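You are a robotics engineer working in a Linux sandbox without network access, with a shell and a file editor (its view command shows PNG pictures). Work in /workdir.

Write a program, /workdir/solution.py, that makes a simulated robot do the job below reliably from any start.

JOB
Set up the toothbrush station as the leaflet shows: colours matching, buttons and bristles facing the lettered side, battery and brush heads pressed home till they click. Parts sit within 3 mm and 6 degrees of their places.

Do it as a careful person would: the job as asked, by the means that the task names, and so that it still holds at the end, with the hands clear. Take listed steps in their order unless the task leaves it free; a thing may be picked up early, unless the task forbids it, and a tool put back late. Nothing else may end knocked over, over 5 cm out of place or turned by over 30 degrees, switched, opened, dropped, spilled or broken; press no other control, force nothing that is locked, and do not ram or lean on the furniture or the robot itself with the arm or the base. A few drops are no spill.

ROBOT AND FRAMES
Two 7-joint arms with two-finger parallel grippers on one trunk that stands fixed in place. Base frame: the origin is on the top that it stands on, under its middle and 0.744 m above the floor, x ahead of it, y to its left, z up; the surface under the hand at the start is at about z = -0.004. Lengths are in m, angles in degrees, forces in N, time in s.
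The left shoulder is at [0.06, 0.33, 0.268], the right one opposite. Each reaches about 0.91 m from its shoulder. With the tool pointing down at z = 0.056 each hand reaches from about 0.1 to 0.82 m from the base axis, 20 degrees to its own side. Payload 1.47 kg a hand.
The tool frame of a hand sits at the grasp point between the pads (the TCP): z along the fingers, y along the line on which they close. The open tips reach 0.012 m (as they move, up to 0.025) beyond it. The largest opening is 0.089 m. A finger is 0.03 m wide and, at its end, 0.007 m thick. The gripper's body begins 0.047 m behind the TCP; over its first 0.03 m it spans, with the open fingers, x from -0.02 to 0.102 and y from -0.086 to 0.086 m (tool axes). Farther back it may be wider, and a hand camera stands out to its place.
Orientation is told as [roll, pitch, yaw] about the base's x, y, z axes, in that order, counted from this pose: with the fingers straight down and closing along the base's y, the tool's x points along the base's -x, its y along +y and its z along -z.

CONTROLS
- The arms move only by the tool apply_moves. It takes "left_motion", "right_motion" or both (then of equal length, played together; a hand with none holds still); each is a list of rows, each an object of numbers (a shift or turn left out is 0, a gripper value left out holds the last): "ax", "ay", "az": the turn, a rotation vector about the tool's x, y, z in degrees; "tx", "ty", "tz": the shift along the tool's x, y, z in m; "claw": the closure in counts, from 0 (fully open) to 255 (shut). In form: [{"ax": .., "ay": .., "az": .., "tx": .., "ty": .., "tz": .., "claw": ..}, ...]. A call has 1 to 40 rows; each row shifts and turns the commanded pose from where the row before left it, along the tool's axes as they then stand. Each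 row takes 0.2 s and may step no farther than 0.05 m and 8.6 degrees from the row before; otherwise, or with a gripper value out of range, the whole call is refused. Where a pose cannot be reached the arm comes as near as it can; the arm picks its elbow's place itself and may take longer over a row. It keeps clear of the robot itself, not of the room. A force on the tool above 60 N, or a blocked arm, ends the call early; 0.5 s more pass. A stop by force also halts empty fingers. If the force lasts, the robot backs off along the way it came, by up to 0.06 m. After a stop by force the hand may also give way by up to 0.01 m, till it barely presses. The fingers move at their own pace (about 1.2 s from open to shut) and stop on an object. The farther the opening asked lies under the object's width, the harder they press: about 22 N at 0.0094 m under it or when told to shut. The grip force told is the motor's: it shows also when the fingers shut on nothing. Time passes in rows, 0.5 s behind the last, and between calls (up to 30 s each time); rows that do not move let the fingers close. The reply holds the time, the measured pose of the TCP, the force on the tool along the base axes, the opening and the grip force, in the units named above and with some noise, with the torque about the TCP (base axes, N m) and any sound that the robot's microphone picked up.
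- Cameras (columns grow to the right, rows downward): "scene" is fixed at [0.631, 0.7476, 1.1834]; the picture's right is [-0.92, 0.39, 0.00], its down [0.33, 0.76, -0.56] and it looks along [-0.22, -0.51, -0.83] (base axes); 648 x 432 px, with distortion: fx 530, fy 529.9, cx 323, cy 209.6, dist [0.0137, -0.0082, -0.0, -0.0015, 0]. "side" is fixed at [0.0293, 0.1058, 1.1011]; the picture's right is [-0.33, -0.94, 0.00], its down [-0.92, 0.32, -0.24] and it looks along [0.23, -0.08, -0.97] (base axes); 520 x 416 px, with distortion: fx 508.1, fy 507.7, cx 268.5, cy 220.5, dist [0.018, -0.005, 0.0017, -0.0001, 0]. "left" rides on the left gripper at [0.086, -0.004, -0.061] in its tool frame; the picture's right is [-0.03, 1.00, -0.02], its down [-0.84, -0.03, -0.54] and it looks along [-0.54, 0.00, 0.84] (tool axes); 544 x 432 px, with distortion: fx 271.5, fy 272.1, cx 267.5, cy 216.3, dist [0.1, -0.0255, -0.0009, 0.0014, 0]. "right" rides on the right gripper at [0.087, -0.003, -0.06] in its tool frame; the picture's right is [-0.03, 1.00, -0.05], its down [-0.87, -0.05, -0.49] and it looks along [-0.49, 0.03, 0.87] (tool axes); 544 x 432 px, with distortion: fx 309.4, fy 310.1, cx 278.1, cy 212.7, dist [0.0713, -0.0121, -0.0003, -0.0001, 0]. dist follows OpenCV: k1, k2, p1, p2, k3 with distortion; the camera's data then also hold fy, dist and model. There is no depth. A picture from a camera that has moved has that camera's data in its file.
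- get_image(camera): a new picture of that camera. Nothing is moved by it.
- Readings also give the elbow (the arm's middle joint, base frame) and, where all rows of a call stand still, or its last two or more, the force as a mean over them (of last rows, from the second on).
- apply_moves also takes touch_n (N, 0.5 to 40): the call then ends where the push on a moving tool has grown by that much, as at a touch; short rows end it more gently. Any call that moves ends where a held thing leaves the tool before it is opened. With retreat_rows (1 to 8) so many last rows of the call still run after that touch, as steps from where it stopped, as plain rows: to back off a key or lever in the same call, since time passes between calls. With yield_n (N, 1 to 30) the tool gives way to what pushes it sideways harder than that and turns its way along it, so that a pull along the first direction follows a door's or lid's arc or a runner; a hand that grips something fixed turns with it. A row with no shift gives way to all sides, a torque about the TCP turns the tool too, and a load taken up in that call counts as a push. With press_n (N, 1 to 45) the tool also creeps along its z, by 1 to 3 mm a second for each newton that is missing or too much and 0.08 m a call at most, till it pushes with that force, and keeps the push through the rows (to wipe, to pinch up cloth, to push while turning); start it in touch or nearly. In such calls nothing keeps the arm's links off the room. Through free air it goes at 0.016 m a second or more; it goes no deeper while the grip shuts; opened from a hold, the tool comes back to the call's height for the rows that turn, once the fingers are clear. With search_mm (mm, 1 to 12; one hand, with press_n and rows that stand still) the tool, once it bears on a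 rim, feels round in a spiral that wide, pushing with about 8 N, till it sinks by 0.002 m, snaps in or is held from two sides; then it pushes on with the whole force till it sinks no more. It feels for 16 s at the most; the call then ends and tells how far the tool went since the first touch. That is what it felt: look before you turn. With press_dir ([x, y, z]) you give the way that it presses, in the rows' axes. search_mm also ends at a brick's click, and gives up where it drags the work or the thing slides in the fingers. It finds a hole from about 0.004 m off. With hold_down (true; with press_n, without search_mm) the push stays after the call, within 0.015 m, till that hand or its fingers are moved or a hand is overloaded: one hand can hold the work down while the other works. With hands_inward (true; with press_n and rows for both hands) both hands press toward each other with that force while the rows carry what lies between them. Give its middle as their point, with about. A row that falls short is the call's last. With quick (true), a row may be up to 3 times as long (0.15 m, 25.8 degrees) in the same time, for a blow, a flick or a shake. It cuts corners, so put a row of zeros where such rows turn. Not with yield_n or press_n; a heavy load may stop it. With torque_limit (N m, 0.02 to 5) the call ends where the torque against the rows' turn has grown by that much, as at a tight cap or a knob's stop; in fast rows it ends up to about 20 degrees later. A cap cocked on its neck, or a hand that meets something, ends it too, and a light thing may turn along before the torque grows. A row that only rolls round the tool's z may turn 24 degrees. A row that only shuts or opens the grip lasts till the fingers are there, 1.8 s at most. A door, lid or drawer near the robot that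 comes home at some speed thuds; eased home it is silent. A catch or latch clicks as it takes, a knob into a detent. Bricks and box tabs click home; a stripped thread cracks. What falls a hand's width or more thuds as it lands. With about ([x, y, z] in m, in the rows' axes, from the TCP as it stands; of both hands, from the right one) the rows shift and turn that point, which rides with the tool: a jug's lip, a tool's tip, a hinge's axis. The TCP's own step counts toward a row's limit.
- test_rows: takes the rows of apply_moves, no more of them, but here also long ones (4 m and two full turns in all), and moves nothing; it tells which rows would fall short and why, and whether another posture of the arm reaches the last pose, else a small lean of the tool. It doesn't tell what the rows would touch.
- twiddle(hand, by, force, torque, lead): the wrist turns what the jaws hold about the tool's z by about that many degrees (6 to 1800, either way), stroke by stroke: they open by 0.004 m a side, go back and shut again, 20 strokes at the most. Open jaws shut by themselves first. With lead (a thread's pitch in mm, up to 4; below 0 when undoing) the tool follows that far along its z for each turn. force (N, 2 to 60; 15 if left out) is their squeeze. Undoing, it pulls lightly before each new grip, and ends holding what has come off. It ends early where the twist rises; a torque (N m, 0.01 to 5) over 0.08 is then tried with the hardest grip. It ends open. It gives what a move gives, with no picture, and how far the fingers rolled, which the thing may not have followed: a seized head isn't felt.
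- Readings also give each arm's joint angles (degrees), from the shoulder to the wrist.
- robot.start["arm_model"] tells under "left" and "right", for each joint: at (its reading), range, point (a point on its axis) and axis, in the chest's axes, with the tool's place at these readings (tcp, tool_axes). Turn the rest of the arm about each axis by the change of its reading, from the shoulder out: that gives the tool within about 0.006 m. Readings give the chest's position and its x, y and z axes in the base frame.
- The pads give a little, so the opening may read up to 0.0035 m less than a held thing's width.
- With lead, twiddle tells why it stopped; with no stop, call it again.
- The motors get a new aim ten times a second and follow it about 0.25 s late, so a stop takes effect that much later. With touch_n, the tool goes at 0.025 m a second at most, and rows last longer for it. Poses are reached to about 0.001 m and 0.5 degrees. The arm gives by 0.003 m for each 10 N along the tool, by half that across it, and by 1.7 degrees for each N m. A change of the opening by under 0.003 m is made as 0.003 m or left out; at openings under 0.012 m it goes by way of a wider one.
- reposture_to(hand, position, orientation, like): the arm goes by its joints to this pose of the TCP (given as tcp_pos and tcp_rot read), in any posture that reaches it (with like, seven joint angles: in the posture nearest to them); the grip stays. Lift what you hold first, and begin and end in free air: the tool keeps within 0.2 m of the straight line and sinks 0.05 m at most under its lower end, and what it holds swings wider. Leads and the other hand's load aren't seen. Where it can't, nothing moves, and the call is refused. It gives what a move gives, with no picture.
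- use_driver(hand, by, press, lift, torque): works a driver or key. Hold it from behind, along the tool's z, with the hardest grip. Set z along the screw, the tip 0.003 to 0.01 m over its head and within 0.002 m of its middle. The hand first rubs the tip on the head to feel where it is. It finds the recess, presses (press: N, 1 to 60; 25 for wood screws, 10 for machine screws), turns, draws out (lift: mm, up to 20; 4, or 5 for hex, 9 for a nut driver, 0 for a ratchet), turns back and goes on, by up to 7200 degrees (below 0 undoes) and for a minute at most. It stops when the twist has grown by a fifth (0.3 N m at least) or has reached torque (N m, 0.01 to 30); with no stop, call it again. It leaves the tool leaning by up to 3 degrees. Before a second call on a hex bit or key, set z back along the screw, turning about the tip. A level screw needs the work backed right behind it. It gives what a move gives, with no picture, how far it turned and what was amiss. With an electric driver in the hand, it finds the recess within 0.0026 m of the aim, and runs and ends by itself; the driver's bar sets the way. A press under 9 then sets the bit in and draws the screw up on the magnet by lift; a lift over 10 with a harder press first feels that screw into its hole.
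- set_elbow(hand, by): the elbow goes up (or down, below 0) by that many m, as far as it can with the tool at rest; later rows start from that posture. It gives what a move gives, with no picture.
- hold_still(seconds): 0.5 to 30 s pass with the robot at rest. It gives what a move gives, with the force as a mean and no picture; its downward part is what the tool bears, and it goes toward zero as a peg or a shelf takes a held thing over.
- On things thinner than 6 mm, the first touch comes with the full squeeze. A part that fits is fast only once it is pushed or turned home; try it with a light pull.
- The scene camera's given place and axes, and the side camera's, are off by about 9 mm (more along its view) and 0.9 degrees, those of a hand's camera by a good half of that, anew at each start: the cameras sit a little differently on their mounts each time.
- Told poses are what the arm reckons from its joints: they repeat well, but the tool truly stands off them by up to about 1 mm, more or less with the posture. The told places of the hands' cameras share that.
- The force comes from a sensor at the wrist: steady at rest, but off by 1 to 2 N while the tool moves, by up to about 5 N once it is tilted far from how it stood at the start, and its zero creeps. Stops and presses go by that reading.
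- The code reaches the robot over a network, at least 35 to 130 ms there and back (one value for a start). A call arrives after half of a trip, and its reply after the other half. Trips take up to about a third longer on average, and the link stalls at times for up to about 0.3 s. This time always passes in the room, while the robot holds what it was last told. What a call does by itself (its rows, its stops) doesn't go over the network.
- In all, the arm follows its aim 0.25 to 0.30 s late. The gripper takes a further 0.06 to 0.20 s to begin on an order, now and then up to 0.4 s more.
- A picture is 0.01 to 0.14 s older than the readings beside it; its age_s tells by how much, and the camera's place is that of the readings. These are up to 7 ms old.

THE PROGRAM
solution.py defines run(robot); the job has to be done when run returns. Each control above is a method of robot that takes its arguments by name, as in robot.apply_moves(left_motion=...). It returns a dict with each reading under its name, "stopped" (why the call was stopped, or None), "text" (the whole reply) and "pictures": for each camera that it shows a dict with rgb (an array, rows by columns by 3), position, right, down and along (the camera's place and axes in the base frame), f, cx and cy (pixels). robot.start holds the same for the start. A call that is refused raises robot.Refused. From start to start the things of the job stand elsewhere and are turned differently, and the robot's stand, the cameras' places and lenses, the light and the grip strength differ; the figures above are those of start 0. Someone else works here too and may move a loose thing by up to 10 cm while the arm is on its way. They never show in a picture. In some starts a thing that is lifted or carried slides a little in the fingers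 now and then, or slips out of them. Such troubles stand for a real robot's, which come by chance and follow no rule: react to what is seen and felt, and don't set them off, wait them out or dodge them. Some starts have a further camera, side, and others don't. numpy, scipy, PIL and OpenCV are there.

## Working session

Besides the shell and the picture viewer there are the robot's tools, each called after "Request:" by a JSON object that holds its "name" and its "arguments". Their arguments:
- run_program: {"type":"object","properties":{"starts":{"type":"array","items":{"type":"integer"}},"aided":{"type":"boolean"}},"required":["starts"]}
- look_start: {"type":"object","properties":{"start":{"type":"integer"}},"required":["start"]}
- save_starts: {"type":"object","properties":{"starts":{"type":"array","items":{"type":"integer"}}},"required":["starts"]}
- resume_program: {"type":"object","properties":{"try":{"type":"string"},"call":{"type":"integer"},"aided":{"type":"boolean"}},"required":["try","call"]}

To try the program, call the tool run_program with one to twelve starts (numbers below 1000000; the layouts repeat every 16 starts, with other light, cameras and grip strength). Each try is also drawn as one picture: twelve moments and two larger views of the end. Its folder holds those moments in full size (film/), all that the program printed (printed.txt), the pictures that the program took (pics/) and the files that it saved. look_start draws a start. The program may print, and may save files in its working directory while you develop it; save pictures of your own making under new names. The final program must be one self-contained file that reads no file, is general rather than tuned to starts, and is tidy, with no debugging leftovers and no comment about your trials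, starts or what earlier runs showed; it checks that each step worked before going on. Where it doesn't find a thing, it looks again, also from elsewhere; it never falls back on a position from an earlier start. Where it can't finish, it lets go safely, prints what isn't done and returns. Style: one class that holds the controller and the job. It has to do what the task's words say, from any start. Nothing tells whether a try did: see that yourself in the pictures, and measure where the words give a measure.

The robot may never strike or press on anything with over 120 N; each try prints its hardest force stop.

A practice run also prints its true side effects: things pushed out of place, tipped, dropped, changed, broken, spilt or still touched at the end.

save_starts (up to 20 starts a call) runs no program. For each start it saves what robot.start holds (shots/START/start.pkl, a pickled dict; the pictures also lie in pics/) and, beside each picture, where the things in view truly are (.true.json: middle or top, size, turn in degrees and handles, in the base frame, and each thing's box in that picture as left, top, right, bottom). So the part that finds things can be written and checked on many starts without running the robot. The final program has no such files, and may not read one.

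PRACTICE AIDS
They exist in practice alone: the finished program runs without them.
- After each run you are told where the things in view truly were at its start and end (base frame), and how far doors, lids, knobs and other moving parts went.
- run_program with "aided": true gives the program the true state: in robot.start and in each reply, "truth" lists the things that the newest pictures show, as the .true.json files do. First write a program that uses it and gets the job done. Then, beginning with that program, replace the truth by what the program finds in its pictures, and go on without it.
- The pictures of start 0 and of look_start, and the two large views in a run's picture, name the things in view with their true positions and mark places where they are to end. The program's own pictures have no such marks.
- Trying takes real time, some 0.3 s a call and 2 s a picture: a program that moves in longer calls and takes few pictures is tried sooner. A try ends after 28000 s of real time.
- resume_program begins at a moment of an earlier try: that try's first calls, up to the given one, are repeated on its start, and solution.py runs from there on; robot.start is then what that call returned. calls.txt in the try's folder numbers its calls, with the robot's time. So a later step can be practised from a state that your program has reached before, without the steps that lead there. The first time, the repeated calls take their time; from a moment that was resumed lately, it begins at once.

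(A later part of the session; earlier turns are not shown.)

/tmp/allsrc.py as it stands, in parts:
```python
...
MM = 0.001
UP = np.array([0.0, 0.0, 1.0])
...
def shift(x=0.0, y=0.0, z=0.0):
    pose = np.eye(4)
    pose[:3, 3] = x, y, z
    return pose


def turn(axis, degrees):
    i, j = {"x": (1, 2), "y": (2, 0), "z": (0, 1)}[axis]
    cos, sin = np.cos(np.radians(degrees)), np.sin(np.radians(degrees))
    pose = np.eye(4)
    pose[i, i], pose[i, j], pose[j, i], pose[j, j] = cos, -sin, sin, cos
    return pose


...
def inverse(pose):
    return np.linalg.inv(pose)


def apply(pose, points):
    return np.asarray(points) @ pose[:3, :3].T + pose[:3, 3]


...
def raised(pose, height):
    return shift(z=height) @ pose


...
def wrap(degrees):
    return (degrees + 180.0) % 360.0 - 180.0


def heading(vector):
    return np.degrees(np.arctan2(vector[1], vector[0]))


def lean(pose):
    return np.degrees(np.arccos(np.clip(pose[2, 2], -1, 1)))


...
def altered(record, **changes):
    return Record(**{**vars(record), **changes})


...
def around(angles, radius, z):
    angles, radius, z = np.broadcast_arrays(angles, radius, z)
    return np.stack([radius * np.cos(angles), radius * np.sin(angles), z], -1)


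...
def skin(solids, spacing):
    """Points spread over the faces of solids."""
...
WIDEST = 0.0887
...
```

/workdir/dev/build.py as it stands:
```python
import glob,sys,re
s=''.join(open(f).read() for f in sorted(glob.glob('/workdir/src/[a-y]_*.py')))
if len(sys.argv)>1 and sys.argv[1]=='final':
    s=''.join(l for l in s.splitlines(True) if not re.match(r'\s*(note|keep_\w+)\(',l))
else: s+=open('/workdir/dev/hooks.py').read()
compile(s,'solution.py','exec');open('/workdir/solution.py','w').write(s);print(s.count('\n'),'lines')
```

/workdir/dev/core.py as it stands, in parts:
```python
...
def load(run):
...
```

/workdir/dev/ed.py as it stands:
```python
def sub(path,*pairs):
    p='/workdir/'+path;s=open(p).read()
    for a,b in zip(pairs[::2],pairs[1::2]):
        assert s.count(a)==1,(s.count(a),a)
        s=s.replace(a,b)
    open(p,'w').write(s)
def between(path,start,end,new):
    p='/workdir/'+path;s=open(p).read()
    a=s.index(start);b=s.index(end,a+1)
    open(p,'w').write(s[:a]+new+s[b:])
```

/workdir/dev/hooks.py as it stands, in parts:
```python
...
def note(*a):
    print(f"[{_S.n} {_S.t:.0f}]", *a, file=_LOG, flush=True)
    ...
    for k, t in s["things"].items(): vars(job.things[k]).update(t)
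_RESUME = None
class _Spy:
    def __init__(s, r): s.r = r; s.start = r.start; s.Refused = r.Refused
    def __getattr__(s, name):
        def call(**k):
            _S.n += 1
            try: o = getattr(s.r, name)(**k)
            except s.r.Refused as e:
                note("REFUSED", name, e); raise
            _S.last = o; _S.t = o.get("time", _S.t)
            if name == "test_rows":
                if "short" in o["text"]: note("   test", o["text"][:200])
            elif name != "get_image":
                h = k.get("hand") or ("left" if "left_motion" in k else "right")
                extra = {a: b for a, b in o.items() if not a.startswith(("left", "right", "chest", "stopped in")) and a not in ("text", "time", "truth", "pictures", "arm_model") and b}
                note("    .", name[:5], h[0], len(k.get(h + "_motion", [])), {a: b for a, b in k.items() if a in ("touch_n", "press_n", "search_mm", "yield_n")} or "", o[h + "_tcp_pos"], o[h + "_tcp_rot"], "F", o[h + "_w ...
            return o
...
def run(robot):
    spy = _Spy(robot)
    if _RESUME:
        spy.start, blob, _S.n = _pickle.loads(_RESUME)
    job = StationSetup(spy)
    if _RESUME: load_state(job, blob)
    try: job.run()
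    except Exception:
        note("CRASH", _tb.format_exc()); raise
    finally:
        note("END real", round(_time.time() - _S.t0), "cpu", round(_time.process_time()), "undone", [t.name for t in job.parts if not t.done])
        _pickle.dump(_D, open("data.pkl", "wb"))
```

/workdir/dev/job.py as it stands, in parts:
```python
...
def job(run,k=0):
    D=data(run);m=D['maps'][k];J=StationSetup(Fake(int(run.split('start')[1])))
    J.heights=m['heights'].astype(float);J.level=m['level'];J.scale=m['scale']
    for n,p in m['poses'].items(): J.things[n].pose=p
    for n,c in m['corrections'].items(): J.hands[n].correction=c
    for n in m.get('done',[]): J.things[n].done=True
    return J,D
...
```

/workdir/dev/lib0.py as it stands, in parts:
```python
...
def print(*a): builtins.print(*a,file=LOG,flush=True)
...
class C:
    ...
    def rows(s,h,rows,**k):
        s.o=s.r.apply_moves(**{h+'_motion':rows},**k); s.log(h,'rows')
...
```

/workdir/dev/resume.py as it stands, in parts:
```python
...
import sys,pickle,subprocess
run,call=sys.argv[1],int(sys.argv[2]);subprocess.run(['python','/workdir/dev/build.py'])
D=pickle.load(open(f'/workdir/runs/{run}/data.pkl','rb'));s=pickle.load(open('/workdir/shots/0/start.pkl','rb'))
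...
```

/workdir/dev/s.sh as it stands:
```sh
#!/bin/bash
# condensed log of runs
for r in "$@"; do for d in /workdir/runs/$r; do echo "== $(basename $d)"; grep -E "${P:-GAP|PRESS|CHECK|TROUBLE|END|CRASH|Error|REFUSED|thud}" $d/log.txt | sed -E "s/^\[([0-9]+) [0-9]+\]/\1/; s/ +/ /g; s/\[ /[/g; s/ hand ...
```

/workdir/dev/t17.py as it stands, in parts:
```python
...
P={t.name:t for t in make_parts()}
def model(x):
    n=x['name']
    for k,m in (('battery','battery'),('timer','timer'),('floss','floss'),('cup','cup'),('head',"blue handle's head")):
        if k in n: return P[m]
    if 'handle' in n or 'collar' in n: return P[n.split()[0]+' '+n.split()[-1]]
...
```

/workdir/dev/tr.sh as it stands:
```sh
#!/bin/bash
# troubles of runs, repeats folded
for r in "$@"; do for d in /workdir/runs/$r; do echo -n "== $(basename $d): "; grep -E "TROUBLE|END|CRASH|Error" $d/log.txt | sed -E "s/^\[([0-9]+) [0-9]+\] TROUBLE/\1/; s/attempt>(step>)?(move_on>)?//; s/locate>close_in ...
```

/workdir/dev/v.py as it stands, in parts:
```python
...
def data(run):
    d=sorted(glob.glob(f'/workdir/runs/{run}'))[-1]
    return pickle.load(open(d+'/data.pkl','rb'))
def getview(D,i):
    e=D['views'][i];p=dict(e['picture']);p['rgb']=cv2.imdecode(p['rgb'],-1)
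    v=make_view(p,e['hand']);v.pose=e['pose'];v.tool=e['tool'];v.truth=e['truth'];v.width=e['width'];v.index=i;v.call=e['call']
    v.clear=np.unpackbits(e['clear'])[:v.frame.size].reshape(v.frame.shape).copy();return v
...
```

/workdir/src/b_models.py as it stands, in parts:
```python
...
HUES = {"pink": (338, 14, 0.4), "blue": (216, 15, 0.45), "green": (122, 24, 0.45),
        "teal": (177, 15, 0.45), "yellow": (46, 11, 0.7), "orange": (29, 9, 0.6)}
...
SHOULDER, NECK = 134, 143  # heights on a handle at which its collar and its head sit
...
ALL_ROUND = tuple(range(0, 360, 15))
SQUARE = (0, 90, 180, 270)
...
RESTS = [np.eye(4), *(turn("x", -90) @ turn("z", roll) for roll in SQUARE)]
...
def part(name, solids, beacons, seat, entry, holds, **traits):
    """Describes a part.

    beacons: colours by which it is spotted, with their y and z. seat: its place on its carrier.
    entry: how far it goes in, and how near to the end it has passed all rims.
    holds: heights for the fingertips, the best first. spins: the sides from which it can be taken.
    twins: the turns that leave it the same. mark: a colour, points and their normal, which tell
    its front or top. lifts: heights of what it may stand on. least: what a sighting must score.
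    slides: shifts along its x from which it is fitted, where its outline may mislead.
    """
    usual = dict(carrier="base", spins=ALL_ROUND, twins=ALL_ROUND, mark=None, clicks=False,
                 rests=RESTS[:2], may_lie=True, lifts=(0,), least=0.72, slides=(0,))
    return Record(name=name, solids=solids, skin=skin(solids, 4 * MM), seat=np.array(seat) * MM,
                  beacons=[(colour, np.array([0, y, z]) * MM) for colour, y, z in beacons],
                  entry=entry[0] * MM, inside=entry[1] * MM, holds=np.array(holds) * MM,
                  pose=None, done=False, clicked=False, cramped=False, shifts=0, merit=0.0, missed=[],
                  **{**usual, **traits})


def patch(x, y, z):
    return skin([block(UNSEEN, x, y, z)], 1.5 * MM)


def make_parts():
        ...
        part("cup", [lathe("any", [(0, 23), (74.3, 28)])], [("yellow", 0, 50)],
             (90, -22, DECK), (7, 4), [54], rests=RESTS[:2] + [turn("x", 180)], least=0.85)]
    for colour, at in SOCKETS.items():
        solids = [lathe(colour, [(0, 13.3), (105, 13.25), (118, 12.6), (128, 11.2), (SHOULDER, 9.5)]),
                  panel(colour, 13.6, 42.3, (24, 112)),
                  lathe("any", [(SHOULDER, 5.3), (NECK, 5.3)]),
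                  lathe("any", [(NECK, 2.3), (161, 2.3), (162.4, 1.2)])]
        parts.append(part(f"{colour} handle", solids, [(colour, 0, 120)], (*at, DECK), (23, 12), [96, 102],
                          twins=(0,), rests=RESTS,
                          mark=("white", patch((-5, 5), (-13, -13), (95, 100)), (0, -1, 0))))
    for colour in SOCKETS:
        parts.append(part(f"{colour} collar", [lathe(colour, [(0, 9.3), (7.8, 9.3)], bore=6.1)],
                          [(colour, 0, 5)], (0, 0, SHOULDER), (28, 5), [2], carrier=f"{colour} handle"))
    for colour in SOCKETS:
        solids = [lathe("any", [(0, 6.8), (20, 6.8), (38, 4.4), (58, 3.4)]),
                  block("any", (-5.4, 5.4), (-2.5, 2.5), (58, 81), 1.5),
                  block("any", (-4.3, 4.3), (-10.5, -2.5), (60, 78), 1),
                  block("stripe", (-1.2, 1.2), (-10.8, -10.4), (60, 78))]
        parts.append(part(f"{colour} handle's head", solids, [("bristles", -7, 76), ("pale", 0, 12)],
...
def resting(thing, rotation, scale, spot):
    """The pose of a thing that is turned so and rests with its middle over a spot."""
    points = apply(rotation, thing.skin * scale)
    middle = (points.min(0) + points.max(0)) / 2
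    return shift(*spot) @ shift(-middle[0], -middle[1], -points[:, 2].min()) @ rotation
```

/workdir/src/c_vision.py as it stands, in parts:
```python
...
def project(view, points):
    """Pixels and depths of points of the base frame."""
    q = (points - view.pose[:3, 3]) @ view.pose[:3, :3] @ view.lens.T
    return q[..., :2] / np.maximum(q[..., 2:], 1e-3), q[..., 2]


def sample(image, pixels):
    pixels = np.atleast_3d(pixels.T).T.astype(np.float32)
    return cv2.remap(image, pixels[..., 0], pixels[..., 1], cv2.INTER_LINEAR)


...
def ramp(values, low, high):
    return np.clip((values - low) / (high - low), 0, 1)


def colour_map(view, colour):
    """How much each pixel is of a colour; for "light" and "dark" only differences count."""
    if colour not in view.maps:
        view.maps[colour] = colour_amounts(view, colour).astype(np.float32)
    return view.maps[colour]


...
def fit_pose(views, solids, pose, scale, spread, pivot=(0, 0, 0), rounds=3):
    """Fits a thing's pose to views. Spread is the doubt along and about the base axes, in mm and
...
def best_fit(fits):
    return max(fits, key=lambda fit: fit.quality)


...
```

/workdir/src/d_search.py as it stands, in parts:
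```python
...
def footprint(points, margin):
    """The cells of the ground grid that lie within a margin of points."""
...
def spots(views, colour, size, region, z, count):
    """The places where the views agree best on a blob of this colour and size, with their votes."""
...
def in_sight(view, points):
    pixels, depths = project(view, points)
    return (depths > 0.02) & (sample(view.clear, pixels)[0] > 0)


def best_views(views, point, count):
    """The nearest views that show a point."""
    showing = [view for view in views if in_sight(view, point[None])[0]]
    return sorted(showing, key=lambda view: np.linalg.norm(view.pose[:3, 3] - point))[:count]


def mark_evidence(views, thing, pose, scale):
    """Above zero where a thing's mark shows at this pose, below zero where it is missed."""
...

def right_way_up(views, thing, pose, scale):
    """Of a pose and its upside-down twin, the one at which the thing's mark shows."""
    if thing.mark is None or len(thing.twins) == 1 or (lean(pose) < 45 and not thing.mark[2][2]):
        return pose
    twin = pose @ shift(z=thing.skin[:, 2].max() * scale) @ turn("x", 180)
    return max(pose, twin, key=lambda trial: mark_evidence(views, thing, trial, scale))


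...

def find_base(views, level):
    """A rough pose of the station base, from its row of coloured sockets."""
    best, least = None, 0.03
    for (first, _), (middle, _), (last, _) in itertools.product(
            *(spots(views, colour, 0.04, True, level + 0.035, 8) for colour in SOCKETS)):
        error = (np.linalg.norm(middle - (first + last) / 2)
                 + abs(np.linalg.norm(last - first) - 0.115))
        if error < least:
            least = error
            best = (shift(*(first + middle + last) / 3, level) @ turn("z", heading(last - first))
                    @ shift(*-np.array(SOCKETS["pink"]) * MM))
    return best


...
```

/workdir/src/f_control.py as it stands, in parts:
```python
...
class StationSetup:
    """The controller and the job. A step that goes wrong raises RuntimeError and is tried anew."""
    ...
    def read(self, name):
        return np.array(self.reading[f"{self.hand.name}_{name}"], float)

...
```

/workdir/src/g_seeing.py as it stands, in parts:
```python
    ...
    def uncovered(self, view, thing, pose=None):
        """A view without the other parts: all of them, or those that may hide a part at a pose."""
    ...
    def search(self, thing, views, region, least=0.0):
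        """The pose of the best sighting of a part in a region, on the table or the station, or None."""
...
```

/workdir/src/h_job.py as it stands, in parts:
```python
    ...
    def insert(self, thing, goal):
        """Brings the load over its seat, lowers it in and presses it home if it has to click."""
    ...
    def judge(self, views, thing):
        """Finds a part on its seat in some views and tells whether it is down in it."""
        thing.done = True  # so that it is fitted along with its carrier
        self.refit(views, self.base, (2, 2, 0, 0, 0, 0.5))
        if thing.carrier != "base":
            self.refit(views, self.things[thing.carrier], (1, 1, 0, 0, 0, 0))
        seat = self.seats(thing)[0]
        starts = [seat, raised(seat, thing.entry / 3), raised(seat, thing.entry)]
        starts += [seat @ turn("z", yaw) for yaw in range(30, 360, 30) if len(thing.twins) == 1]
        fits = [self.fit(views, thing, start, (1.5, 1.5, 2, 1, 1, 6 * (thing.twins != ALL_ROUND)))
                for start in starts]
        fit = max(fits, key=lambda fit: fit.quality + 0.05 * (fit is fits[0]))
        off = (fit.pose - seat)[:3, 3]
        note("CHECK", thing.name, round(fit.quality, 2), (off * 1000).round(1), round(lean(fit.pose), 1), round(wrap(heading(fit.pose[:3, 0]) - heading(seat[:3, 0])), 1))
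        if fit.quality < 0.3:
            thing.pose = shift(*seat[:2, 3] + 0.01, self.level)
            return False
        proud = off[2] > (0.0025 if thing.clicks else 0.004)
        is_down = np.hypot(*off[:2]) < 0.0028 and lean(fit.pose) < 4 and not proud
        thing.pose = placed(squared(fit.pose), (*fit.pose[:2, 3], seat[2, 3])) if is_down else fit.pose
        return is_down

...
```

```bash
cd /workdir/dev && cat > t43.py <<'E'
# logged last-look fits before grasps vs truth
from t17 import *
import os,collections
S=collections.defaultdict(list)
for d in sorted(glob.glob('/workdir/runs/'+sys.argv[1])):
    if not os.path.exists(d+'/data.pkl'): continue
    D=pickle.load(open(d+'/data.pkl','rb'));F=D['fits'];cnt=collections.Counter(tuple(f['views']) for f in F)
    for k,a in enumerate(F):
        if len(a['views'])==1 and cnt[tuple(a['views'])]==1:
            v=D['views'][a['views'][0]];t=P[a['name']];s=a['scale']
            mid=np.array([0,(t.skin[:,1].max()+t.skin[:,1].min())/2,t.skin[:,2].max()/2])*s
            T=[x for w in D['views'][a['views'][0]-2:a['views'][0]+1] for x in w['truth'] or [] if model(x) is not None and model(x).name.split()[-1]==t.name.split()[-1]]
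            if not T: continue
            x=min(T,key=lambda x:np.linalg.norm(x['centre']-apply(a['pose'],mid)))
            e=(np.array(x['centre'])-apply(a['pose'],mid))*1e3;dy=wrap(len(t.twins)*(x['yaw']-heading(a['pose'][:3,0])))/len(t.twins)*(len(t.twins)<3)
            S[t.name.split()[-1]].append((np.hypot(*e[:2]),e[2],dy,a['quality']))
            if np.hypot(*e[:2])>2 or abs(dy)>4: print(d[-11:],k,t.name,e.round(),round(dy),round(a['quality'],2))
for k,v in S.items(): v=np.array(v);print(k,len(v),np.median(v,0).round(2),np.percentile(np.abs(v[:,:3]),90,axis=0).round(1),np.sort(v[:,3])[:5].round(2))
E
python t43.py '01[35]*'
```

```text
013_start10 44 blue handle [-0.  0. -2.] 178 0.59
013_start10 81 blue handle [ 1.  0. -2.] 27 0.5
013_start10 170 blue collar [-3.  0. -2.] 0 0.74
013_start10 174 blue collar [-2.  0. -2.] 0 0.77
013_start10 176 blue collar [-3. -0. -2.] 0 0.75
013_start10 183 blue collar [-1.  2. -2.] 0 0.92
013_start15 155 green collar [ 0.  2. -2.] 0 0.81
013_start15 158 green collar [ 1.  2. -2.] 0 0.78
/013_start3 63 blue handle [-1. -0. -0.] -5 0.71
/013_start3 79 blue handle [-1.  0. -0.] -4 0.71
/013_start3 83 blue handle [-1.  0. -0.] -5 0.71
/013_start3 91 blue handle [-1. -0. -0.] -5 0.72
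/013_start3 99 blue handle [-1. -0.  0.] -4 0.71
/013_start3 103 blue handle [-1. -0. -0.] -6 0.71
/013_start3 111 blue handle [-1. -0. -1.] -8 0.7
/013_start3 115 blue handle [-1. -0. -1.] -6 0.72
/013_start3 119 blue handle [-1. -0. -1.] -7 0.7
/013_start3 123 blue handle [-1. -0. -0.] -4 0.7
/013_start4 4 battery [4. 1. 1.] 0 0.73
/013_start4 144 blue handle's head [-1. -1.  1.] 5 0.64
/013_start7 108 blue collar [ 2. -0.  0.] 0 0.84
/013_start9 9 battery [  6. -10.  -0.] 2 0.37
015_start10 20 battery [-2. -2. -1.] 0 0.57
015_start10 63 blue handle [-1.  0. -1.] 178 0.6
015_start10 97 blue handle [-0. -0. -1.] 24 0.48
015_start11 27 battery [-1.  3. -1.] 1 0.66
015_start11 32 battery [  5. -16.  -1.] 0 0.51
015_start13 152 blue handle's head [ 0.  0. -0.] -5 0.61
015_start14 169 green handle [ 2. -0. -1.] 0 0.69
015_start15 13 battery [ 1.  2. -0.] 0 0.51
015_start15 27 battery [ 1. -2. -0.] 0 0.56
015_start15 32 battery [ 2. -1. -0.] 0 0.56
/015_start2 21 battery [ 1. -1. -1.] -4 0.18
/015_start2 29 battery [-1.  3. -1.] 1 0.65
/015_start3 86 pink handle [  3. -28.   4.] 176 0.57
/015_start3 118 pink handle [-0. -0.  0.] 177 0.68
battery 49 [ 0.87 -0.63  0.02  0.72] [2.7 1.8 0.9] [0.07 0.18 0.37 0.51 0.51]
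timer 17 [0.75 0.08 0.   0.74] [1.2 1.1 0. ] [0.49 0.52 0.59 0.63 0.64]
floss 17 [ 0.68 -0.4  -0.87  0.73] [1.4 1.3 1.7] [0.58 0.58 0.59 0.61 0.62]
cup 16 [ 0.73 -0.14  0.    0.88] [1.4 1.  0. ] [0.63 0.67 0.77 0.78 0.83]
handle 74 [ 0.77 -0.51 -0.11  0.7 ] [1.5 1.7 6.5] [0.33 0.36 0.46 0.48 0.48]
collar 77 [ 1.13 -1.22  0.    0.79] [1.9 2.  0. ] [0.36 0.39 0.46 0.53 0.59]
head 36 [ 0.71 -0.04 -0.15  0.76] [1.4 1.  3.2] [0.49 0.56 0.59 0.59 0.61]
```

```bash
cd /workdir && P="search blue handle \[|CHECK blue handle|PLAN blue handle|truth blue tooth" dev/s.sh 015_start10; P="search pink handle \[|CHECK pink handle|PLAN pink handle|truth pink tooth|TROUB" dev/s.sh 015_start3; python dev/v.py 015_10:63,97 015_3:86,118
```

```text
== 015_start10
7 truth blue toothbrush handle [0.452, 0.402, 0.078] -126.0 0|66 search blue handle [0, 1, 2, 3, 4, 5, 6, 7, 8, 9, 10, 11, 12, 13] 1.26 [0.4524 0.4022 -0.0025] yaw -125.3 lean 0.0|420 search blue handle [71, 72] 1.11 [0.4525 0.4028 -0.0023] yaw 57.8 lean 0.0|430 search blue handle [73, 74] 1.4 [0.4521 0.4021 -0.0023] yaw -79.4 lean 0.0|439 search blue handle [75, 76] 1.28 [0.4522 0.4025 -0.0023] yaw -126.6 lean 0.0|449 search blue handle [77, 78] 1.09 [0.4525 0.4029 -0.0023] yaw 56.5 lean 0.0|451 PLAN blue handle cost 0.9 pitch 0 spin 15 open 0.044 [0.3043 0.173 0.0197] yaw -89.9 lean 0.0|462 truth blue toothbrush handle [0.305, 0.173, 0.134] 87.0 0|471 truth blue toothbrush handle [0.304, 0.173, 0.1] 84.0 0|475 CHECK blue handle 0.84 [0. 0.5 -1.1] 0.4 150.0|485 CHECK blue handle 0.83 [-0. 0.6 -1.2] 0.5 150.0|486 PLAN blue handle cost 0.6 pitch 0 spin 15 open 0.044 None|500 truth blue toothbrush handle [0.303, 0.173, 0.1] -62.0 0|504 CHECK blue handle 0.67 [-0.3 0.3 -0.6] 0.2 26.5|514 CHECK blue handle 0.67 [-0. 0.4 -0.7] 0.3 27.1|515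 PLAN blue handle cost 0.6 pitch 0 spin 15 open 0.044 None|529 truth blue toothbrush handle [0.303, 0.172, 0.1] -88.0 0|533 CHECK blue handle 0.67 [-0.2 0.3 -0.9] 0.4 1.2|
== 015_start3
7 truth pink toothbrush handle [0.356, 0.281, 0.074] -36.0 0|66 search pink handle [0, 1, 2, 3, 4, 5, 6, 7, 8, 9, 10, 11, 12, 13] 1.35 [0.3557 0.281 -0.0037] yaw -36.2 lean 0.0|341 search pink handle [58, 59] 1.26 [0.356 0.2806 -0.0031] yaw -36.7 lean 0.0|343 PLAN pink handle cost 2.3 pitch -15 spin 30 open 0.043 [0.3733 0.1502 0.0179] yaw -170.6 lean 0.0|352 TROUBLE the pink handle slipped out of the fingers attempt>step>move_on>insert>travel>go>follow>arrived>check_grip|359 truth pink toothbrush handle [0.393, 0.222, 0.024] 2.0 79|363 search pink handle [61, 62] 1.19 [0.3977 0.1782 0.0333] yaw -172.9 lean 101.1|371 search pink handle [63, 64] 1.13 [0.3982 0.1751 0.0341] yaw -174.5 lean 100.5|373 PLAN pink handle cost 3.6 pitch 30 spin 90 open 0.043 [0.16 -0.08 -0.0031] yaw -72.9 lean 0.0|386 truth pink toothbrush handle [0.16, -0.08, 0.093] 126.0 179|395 truth pink toothbrush handle [0.083, -0.059, 0.007] -68.0 92|399 search pink handle [67, 68] 1.06 [0.0107 -0.085 0.0095] yaw -100.0 lean 90.0|410 search pink handle [69, 70] 1.03 [0.0109 -0.0852 0.009 ] yaw 115.4 lean 91.6|463 search pink handle [82, 83] 1.12 [0.0106 -0.0854 0.0088] yaw 115.0 lean 91.5|465 PLAN pink handle cost 3.1 pitch 30 spin -90 open 0.043 [0.2 0.26 -0.0031] yaw -163.9 lean 0.0|478 truth pink toothbrush handle [0.2, 0.26, 0.119] 38.0 1|487 truth pink toothbrush handle [0.2, 0.259, 0.074] 39.0 0|491 search pink handle [86, 87] 1.29 [0.1994 0.2592 -0.0031] yaw -19.5 lean 0.0|501 search pink handle [88, 89] 1.28 [0.2001 0.2595 -0.0031] yaw 39.6 lean 0.0|509 search pink handle [90, 91] 1.24 [0.2002 0.2599 -0.0031] yaw 39.5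 lean 0.0|511 PLAN pink handle cost 2.4 pitch -15 spin 30 open 0.043 [0.3734 0.1501 0.0179] yaw -170.7 lean 0.0|522 truth pink toothbrush handle [0.373, 0.151, 0.128] -171.0 0|533 truth pink toothbrush handle [0.374, 0.15, 0.095] -169.0 0|537 CHECK pink handle 0.62 [0.2 0.1 -0.1] 0.2 1.3|740 PLAN pink-head cost 1.4 pitch 0 spin 0 open 0.019 [0.3742 0.1511 0.1542] yaw -170.6 lean 0.0|775 CHECK pink-head 0.69 [0.1 -0.2 -1.6] 0.7 2.0|868 CHECK pink handle 0.63 [0.8 -0.4 -0.2] 0.1 1.8|
```

View /workdir/viz/v.png

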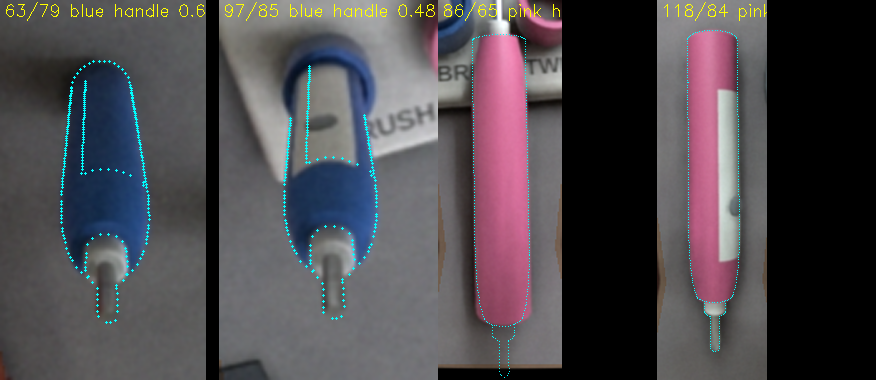

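```bash
cd /workdir && cat > /tmp/e1.py <<'E'
import sys; sys.path.insert(0,'/workdir/dev')
from ed import *
between('src/d_search.py','def right_way_up(','def find_base(','''def faced(views, thing, pose, scale):
    """A pose that is rolled so that the thing's panel, if it has one, lies where its colour is missing."""
    for solid in (solid for solid in thing.solids if solid.form == "panel"):
        angles, votes = np.radians(np.arange(-90, 270, 2)), 0.0
        rings = apply(pose, around(angles, solid.r - MM, solid.z[1] + MM * np.c_[[-20, -7, 6]]) * scale)
        for view in views:
            facing = np.cos(angles - np.radians(heading(apply(inverse(pose), view.pose[:3, 3]))))
            low, high, above = sample(colour_map(view, solid.colour), project(view, rings)[0])
            votes += ramp(facing, 0.2, 0.7) * in_sight(view, rings).all(0) * (above - 2 * np.maximum(low, high))
        scores = (ndimage.uniform_filter1d(votes, int(np.degrees(solid.angle)) | 1, mode="wrap")
                  + 0.1 * ndimage.gaussian_filter1d(votes, 25, mode="wrap"))
        pose = pose @ turn("z", 2 * scores.argmax())
    return pose


def right_way_up(views, thing, fit, scale):
    """Of a fit and its upside-down twin, the one that the outline and the thing's mark speak for."""
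    if lean(fit.pose) < 45 and not (thing.mark and thing.mark[2][2]):
        return fit
    twin = fit.pose @ shift(z=thing.length * scale) @ turn("y", 180)
    twin = fit_pose(views, thing.solids, faced(views, thing, twin, scale), scale, (1.5, 1.5, 0, 0, 0, 1))
    return max(fit, twin, key=lambda fit: fit.quality + 4 * mark_evidence(views, thing, fit.pose, scale))


def sightings(views, thing, scale, region, level, rotation, uneven):
    """Fits of a thing that rests, tipped so and turned any way, on a level within a region.

    Where the thing or the ground is uneven, it may lie aslant.
    """
    rest = resting(thing, rotation, scale, (0, 0, level))
    yaws = range(0, 360, 30)
    if abs(rotation[2, 2]) > 0.5:
        yaws = yaws[:1] if thing.spins == ALL_ROUND else yaws[:12 // len(thing.twins)]
    for colour, point in thing.beacons[:1] if lean(rotation) < 45 else thing.beacons:
        pivot = point * scale
        beacon = apply(rest, pivot)
        size = 7 * MM if colour == "bristles" else np.ptp(thing.skin[:, :2], axis=0).mean() * scale
        spread = np.array([2 + 100 * size, 2 + 100 * size, 0, 0, 0, 12 * (len(yaws) > 1)])
        for spot, vote in spots(views, colour, size, region, beacon[2], 4 if colour in HUES else 8):
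            near = best_views(views, np.r_[spot, beacon[2]], 5)
            trials = [fit_pose(near[:3], thing.solids,
                               shift(*spot) @ turn("z", yaw) @ shift(*-beacon[:2]) @ rest,
                               scale, spread, pivot, rounds=1) for yaw in yaws]
            best = max(trials, key=lambda fit: fit.quality + mark_evidence(near, thing, fit.pose, scale))
            starts = [faced(near, thing, best.pose, scale) @ shift(x=slide * MM) for slide in thing.slides]
            fit = best_fit(fit_pose(near, thing.solids, start, scale, spread / 2, pivot) for start in starts)
            if uneven and (lean(rotation) > 45 or thing.spins == SQUARE):
                aslant = best_fit(fit_pose(near, thing.solids, start, scale, (2, 2, 4, 7, 7, 3), pivot)
                                  for start in (fit.pose, raised(fit.pose, 0.006)))
                fit = aslant if aslant.quality > fit.quality + 0.12 else fit
            yield altered(right_way_up(near, thing, fit, scale), vote=vote)


''')
sub('src/b_models.py','''                          twins=(0,), rests=RESTS,
                          mark=("white", patch((-5, 5), (-13, -13), (95, 100)), (0, -1, 0))))
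''','''                          twins=(0,), length=SHOULDER * MM))
''','''    usual = dict(carrier="base", spins=ALL_ROUND, twins=ALL_ROUND, mark=None, clicks=False,
                 rests=RESTS[:2], may_lie=True, lifts=(0,), least=0.72, slides=(0,))
    return Record(name=name, solids=solids, skin=skin(solids, 4 * MM),''','''    points = skin(solids, 4 * MM)
    usual = dict(carrier="base", spins=ALL_ROUND, twins=ALL_ROUND, mark=None, clicks=False, rests=RESTS[:2],
                 may_lie=True, lifts=(0,), least=0.72, slides=(0,), length=points[:, 2].max())
    return Record(name=name, solids=solids, skin=points,''',
'''where its outline may mislead.
''','''where its outline may mislead. length: of its body.
''')
sub('src/h_job.py','''        starts = [seat, raised(seat, thing.entry / 3), raised(seat, thing.entry)]
        starts += [seat @ turn("z", yaw) for yaw in range(30, 360, 30) if len(thing.twins) == 1]
''','''        first = faced([self.uncovered(view, thing, seat) for view in views], thing, seat, self.scale)
        starts = [first, raised(first, thing.entry / 3), raised(first, thing.entry)]
        starts += [seat @ turn("z", yaw) for yaw in range(30, 360, 30) if len(thing.spins) == 2]
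''')
E
python /tmp/e1.py; cd dev; cat > t41.py <<'E'
# redo logged close searches of parts and compare with the truth
from job import *
import os,re
core.note=lambda *a:None
n=0;t0=time.time()
for d in sorted(glob.glob('/workdir/runs/'+sys.argv[1])):
    if not os.path.exists(d+'/data.pkl'): continue
    run=os.path.basename(d);J,D=job(run,-1);J.ready=True;out=[]
    for m in re.finditer(r'search ('+sys.argv[2]+r') \[(\d+), (\d+)\] ([\d.]+) (.*)',open(d+'/log.txt').read()):
        t=J.things[m[1]];ids=[int(m[2]),int(m[3])];T=[x for i in ids for x in D['views'][i]['truth'] if model(x) is P[m[1]]]
        if not T: continue
        x=T[-1];c=np.array(x['centre']);p=J.search(t,[getview(D,i) for i in ids],footprint(c[None],0.17));n+=1
        dy=0 if p is None else wrap(len(t.twins)*(x['yaw']-heading(p[:3,0])))/len(t.twins)*(len(t.twins)<3)
        out.append(f"{ids[0]}:"+('None' if p is None else f"{np.linalg.norm(apply(p,UP*t.skin[:,2].max()/2*J.scale)-c)*1e3:.0f}mm{dy:+.0f}"+('L'*int(lean(p)>20))))
    print(run,*out,flush=True)
print(n,time.time()-t0)
E
python t41.py '01[235]*' '\w+ handle'
```

```text
012_start0 66:1mm+1 73:1mm-1 79:1mm+0
012_start2
012_start3 48:1mm+0
012_start8 65:1mm+1 71:1mm-1 77:1mm+0
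013_start10 52:2mm+6 54:2mm+4 56:2mm+4 58:2mm+6 75:3mm-1 81:3mm+1
013_start11
013_start14 56:2mm+1 62:1mm+0 66:2mm-2 70:2mm+0 73:2mm-1L 75:1mm+179L
013_start15 53:2mm+0 59:2mm+1 65:2mm+2 67:2mm+0
013_start2
013_start3 48:0mm+0 51:3mm+7L 53:3mm+7L 55:2mm+6L 58:3mm+7L 61:3mm+7L 64:3mm+7L 67:3mm+7L 70:3mm+7L 73:3mm+7L 76:3mm+7L 79:3mm+7L 82:3mm+7L 85:4mm+7L 88:3mm+7L 91:3mm+7L 94:3mm+7L 97:3mm+7L 100:3mm+7L 103:3mm+7L 106:3mm+7L
013_start4 48:1mm+1 54:1mm+0 60:1mm+0
013_start5 48:1mm+2 54:1mm-1 60:1mm-1
013_start7 48:0mm+0 54:0mm+1 60:0mm+1
013_start9 49:1mm-1 55:0mm+1 61:1mm+0
015_start10 71:1mm+4 73:1mm+4 75:1mm+2 77:1mm+4 93:2mm+1 99:2mm+3
015_start11 77:1mm+0 83:2mm+3 89:2mm+0
015_start13 52:1mm-1 58:1mm+0 64:1mm+0
015_start14 58:2mm-1 69:2mm+0 81:1mm+1
015_start15 64:1mm+0 70:0mm+1 76:1mm+2 78:1mm+2
015_start2 63:1mm-1 69:1mm+1 75:1mm+0
015_start3 52:0mm+0 58:0mm+0 61:1mm-6L 63:1mm+0L 67:3mm+2L 69:1mm-0L 82:3mm+2L 86:1mm+7 88:1mm+1 90:1mm-1 96:1mm+0
015_start6 72:1mm+1 74:2mm+3 80:1mm-2 82:1mm+0 88:1mm-1
94 43.16092562675476
```

```bash
cd /workdir/dev && python - <<'E'
s=open('t41.py').read()
s=s.replace("+('L'*int(lean(p)>20))","+('L'*int(lean(p)>20))+'FLIP'*any((f['before'][:3,2]@p[:3,2])<0 for f in D['fits'] if f['name']==m[1] and f['views']==[ids[1]+1])")
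open('t41.py','w').write(s)
E
python t41.py '015*' 'battery|floss|timer|cup'
```

```text
015_start10 30:1mm+1L 34:1mm+0L 38:1mm+1 41:1mm+0 43:1mm-0 47:1mm+0 53:0mm+0 59:1mm+0 65:1mm+0
015_start11 28:1mm+0L 32:1mm-0L 36:2mm-0 57:1mm-0 59:1mm-0 65:1mm+1 71:1mm+0
015_start13 20:1mm+1L 24:1mm+0L 28:1mm+0 34:1mm+0 40:1mm-1 46:1mm-0
015_start14 22:2mm-0L 26:1mm-0L 30:1mm+0 36:2mm-0 42:None 44:1mm-1 46:2mm+1 52:2mm-0
015_start15 26:3mm+1L 30:2mm-0L 34:2mm+2L 38:1mm+0 44:1mm+0 50:1mm-3 57:1mm-0
015_start2 26:1mm-1L 29:1mm-2L 31:1mm+1L 35:1mm+0L 39:2mm+1 45:1mm+0 51:1mm-1 57:1mm+0
015_start3 24:0mm-0L 28:1mm-0 34:1mm-0 40:1mm-1 46:1mm-0
015_start6 24:1mm-0L 27:1mm+0L 32:None 34:1mm+0L 36:1mm-0L 40:2mm+0 42:2mm+0 44:2mm+0 50:1mm-0 56:2mm-1 60:1mm-1 66:1mm-0
62 170.2629017829895
```

```bash
cd /workdir && grep -E "search floss|truth floss" runs/015_start14/log.txt | cut -c1-120 | head -6; cat > /tmp/e1.py <<'E'
import sys; sys.path.insert(0,'/workdir/dev')
from ed import *
sub('dev/hooks.py','''            _S.n += 1
''','''            _S.n += 1
            key = next((a for a in k if a.endswith("_motion")), None); job = _S.job; chaos = False
            if _CHAOS and name == "apply_moves" and job.load and len(k[key]) > 4 and len(k) == 1 and job.load.thing.name not in _S.spared:
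                _S.spared.add(job.load.thing.name)
                if _S.rng.random() < _CHAOS.get(job.load.thing.name.split()[-1], 0):
                    n = int(_S.rng.integers(0, len(k[key]))); rows = [dict(r) for r in k[key][:n + 3]]; chaos = True
                    rows[n]["claw"] = max(0, int(255 * (1 - (job.load.width + 0.005) / WIDEST)))
                    note("CHAOS", job.load.thing.name, n, len(k[key]))
                    k[key] = rows[:33] + [{"tx": 0.0}] * 5 + [{"claw": 255}]
''','''            _S.last = o; _S.t''','''            if chaos: o["stopped"] = "chaos"
            _S.last = o; _S.t''','''    job = StationSetup(spy)
''','''    job = _S.job = StationSetup(spy); _S.spared = set(); _S.rng = np.random.default_rng(int(np.sum(robot.start["pictures"]["left"]["rgb"])))
''','''_RESUME = None
''','''_RESUME = None
_CHAOS = {}
''')
sub('dev/build.py',"compile(s,","if len(sys.argv)>2: s=s.replace('_CHAOS = {}','_CHAOS = dict('+sys.argv[2]+')')\ncompile(s,")
sub('dev/tr.sh','TROUBLE|END','TROUBLE|END')
E
python /tmp/e1.py; python dev/build.py chaos "battery=.2,timer=.35,floss=.35,cup=.35,handle=.25,collar=.25,head=.5"
```

```text
[7 13]    truth floss box [0.188, -0.423, 0.016] 43.0 0
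[66 78] search floss [0, 1, 2, 3, 4, 5, 6, 7, 8, 9, 10, 11, 12, 13] 1.36 [ 0.187  -0.422  -0.0041] yaw 44.1 lean 0.0
[250 418] search floss [42, 43] 0.72 None
[258 424] search floss [44, 45] 1.08 [ 0.1875 -0.4218 -0.0058] yaw 43.9 lean 0.0
[266 432] search floss [46, 47] 1.09 [ 0.1871 -0.4217 -0.0058] yaw 42.3 lean 0.0
[281 460]    truth floss box [0.243, -0.078, 0.06] -178.0 0
1980 lines
```

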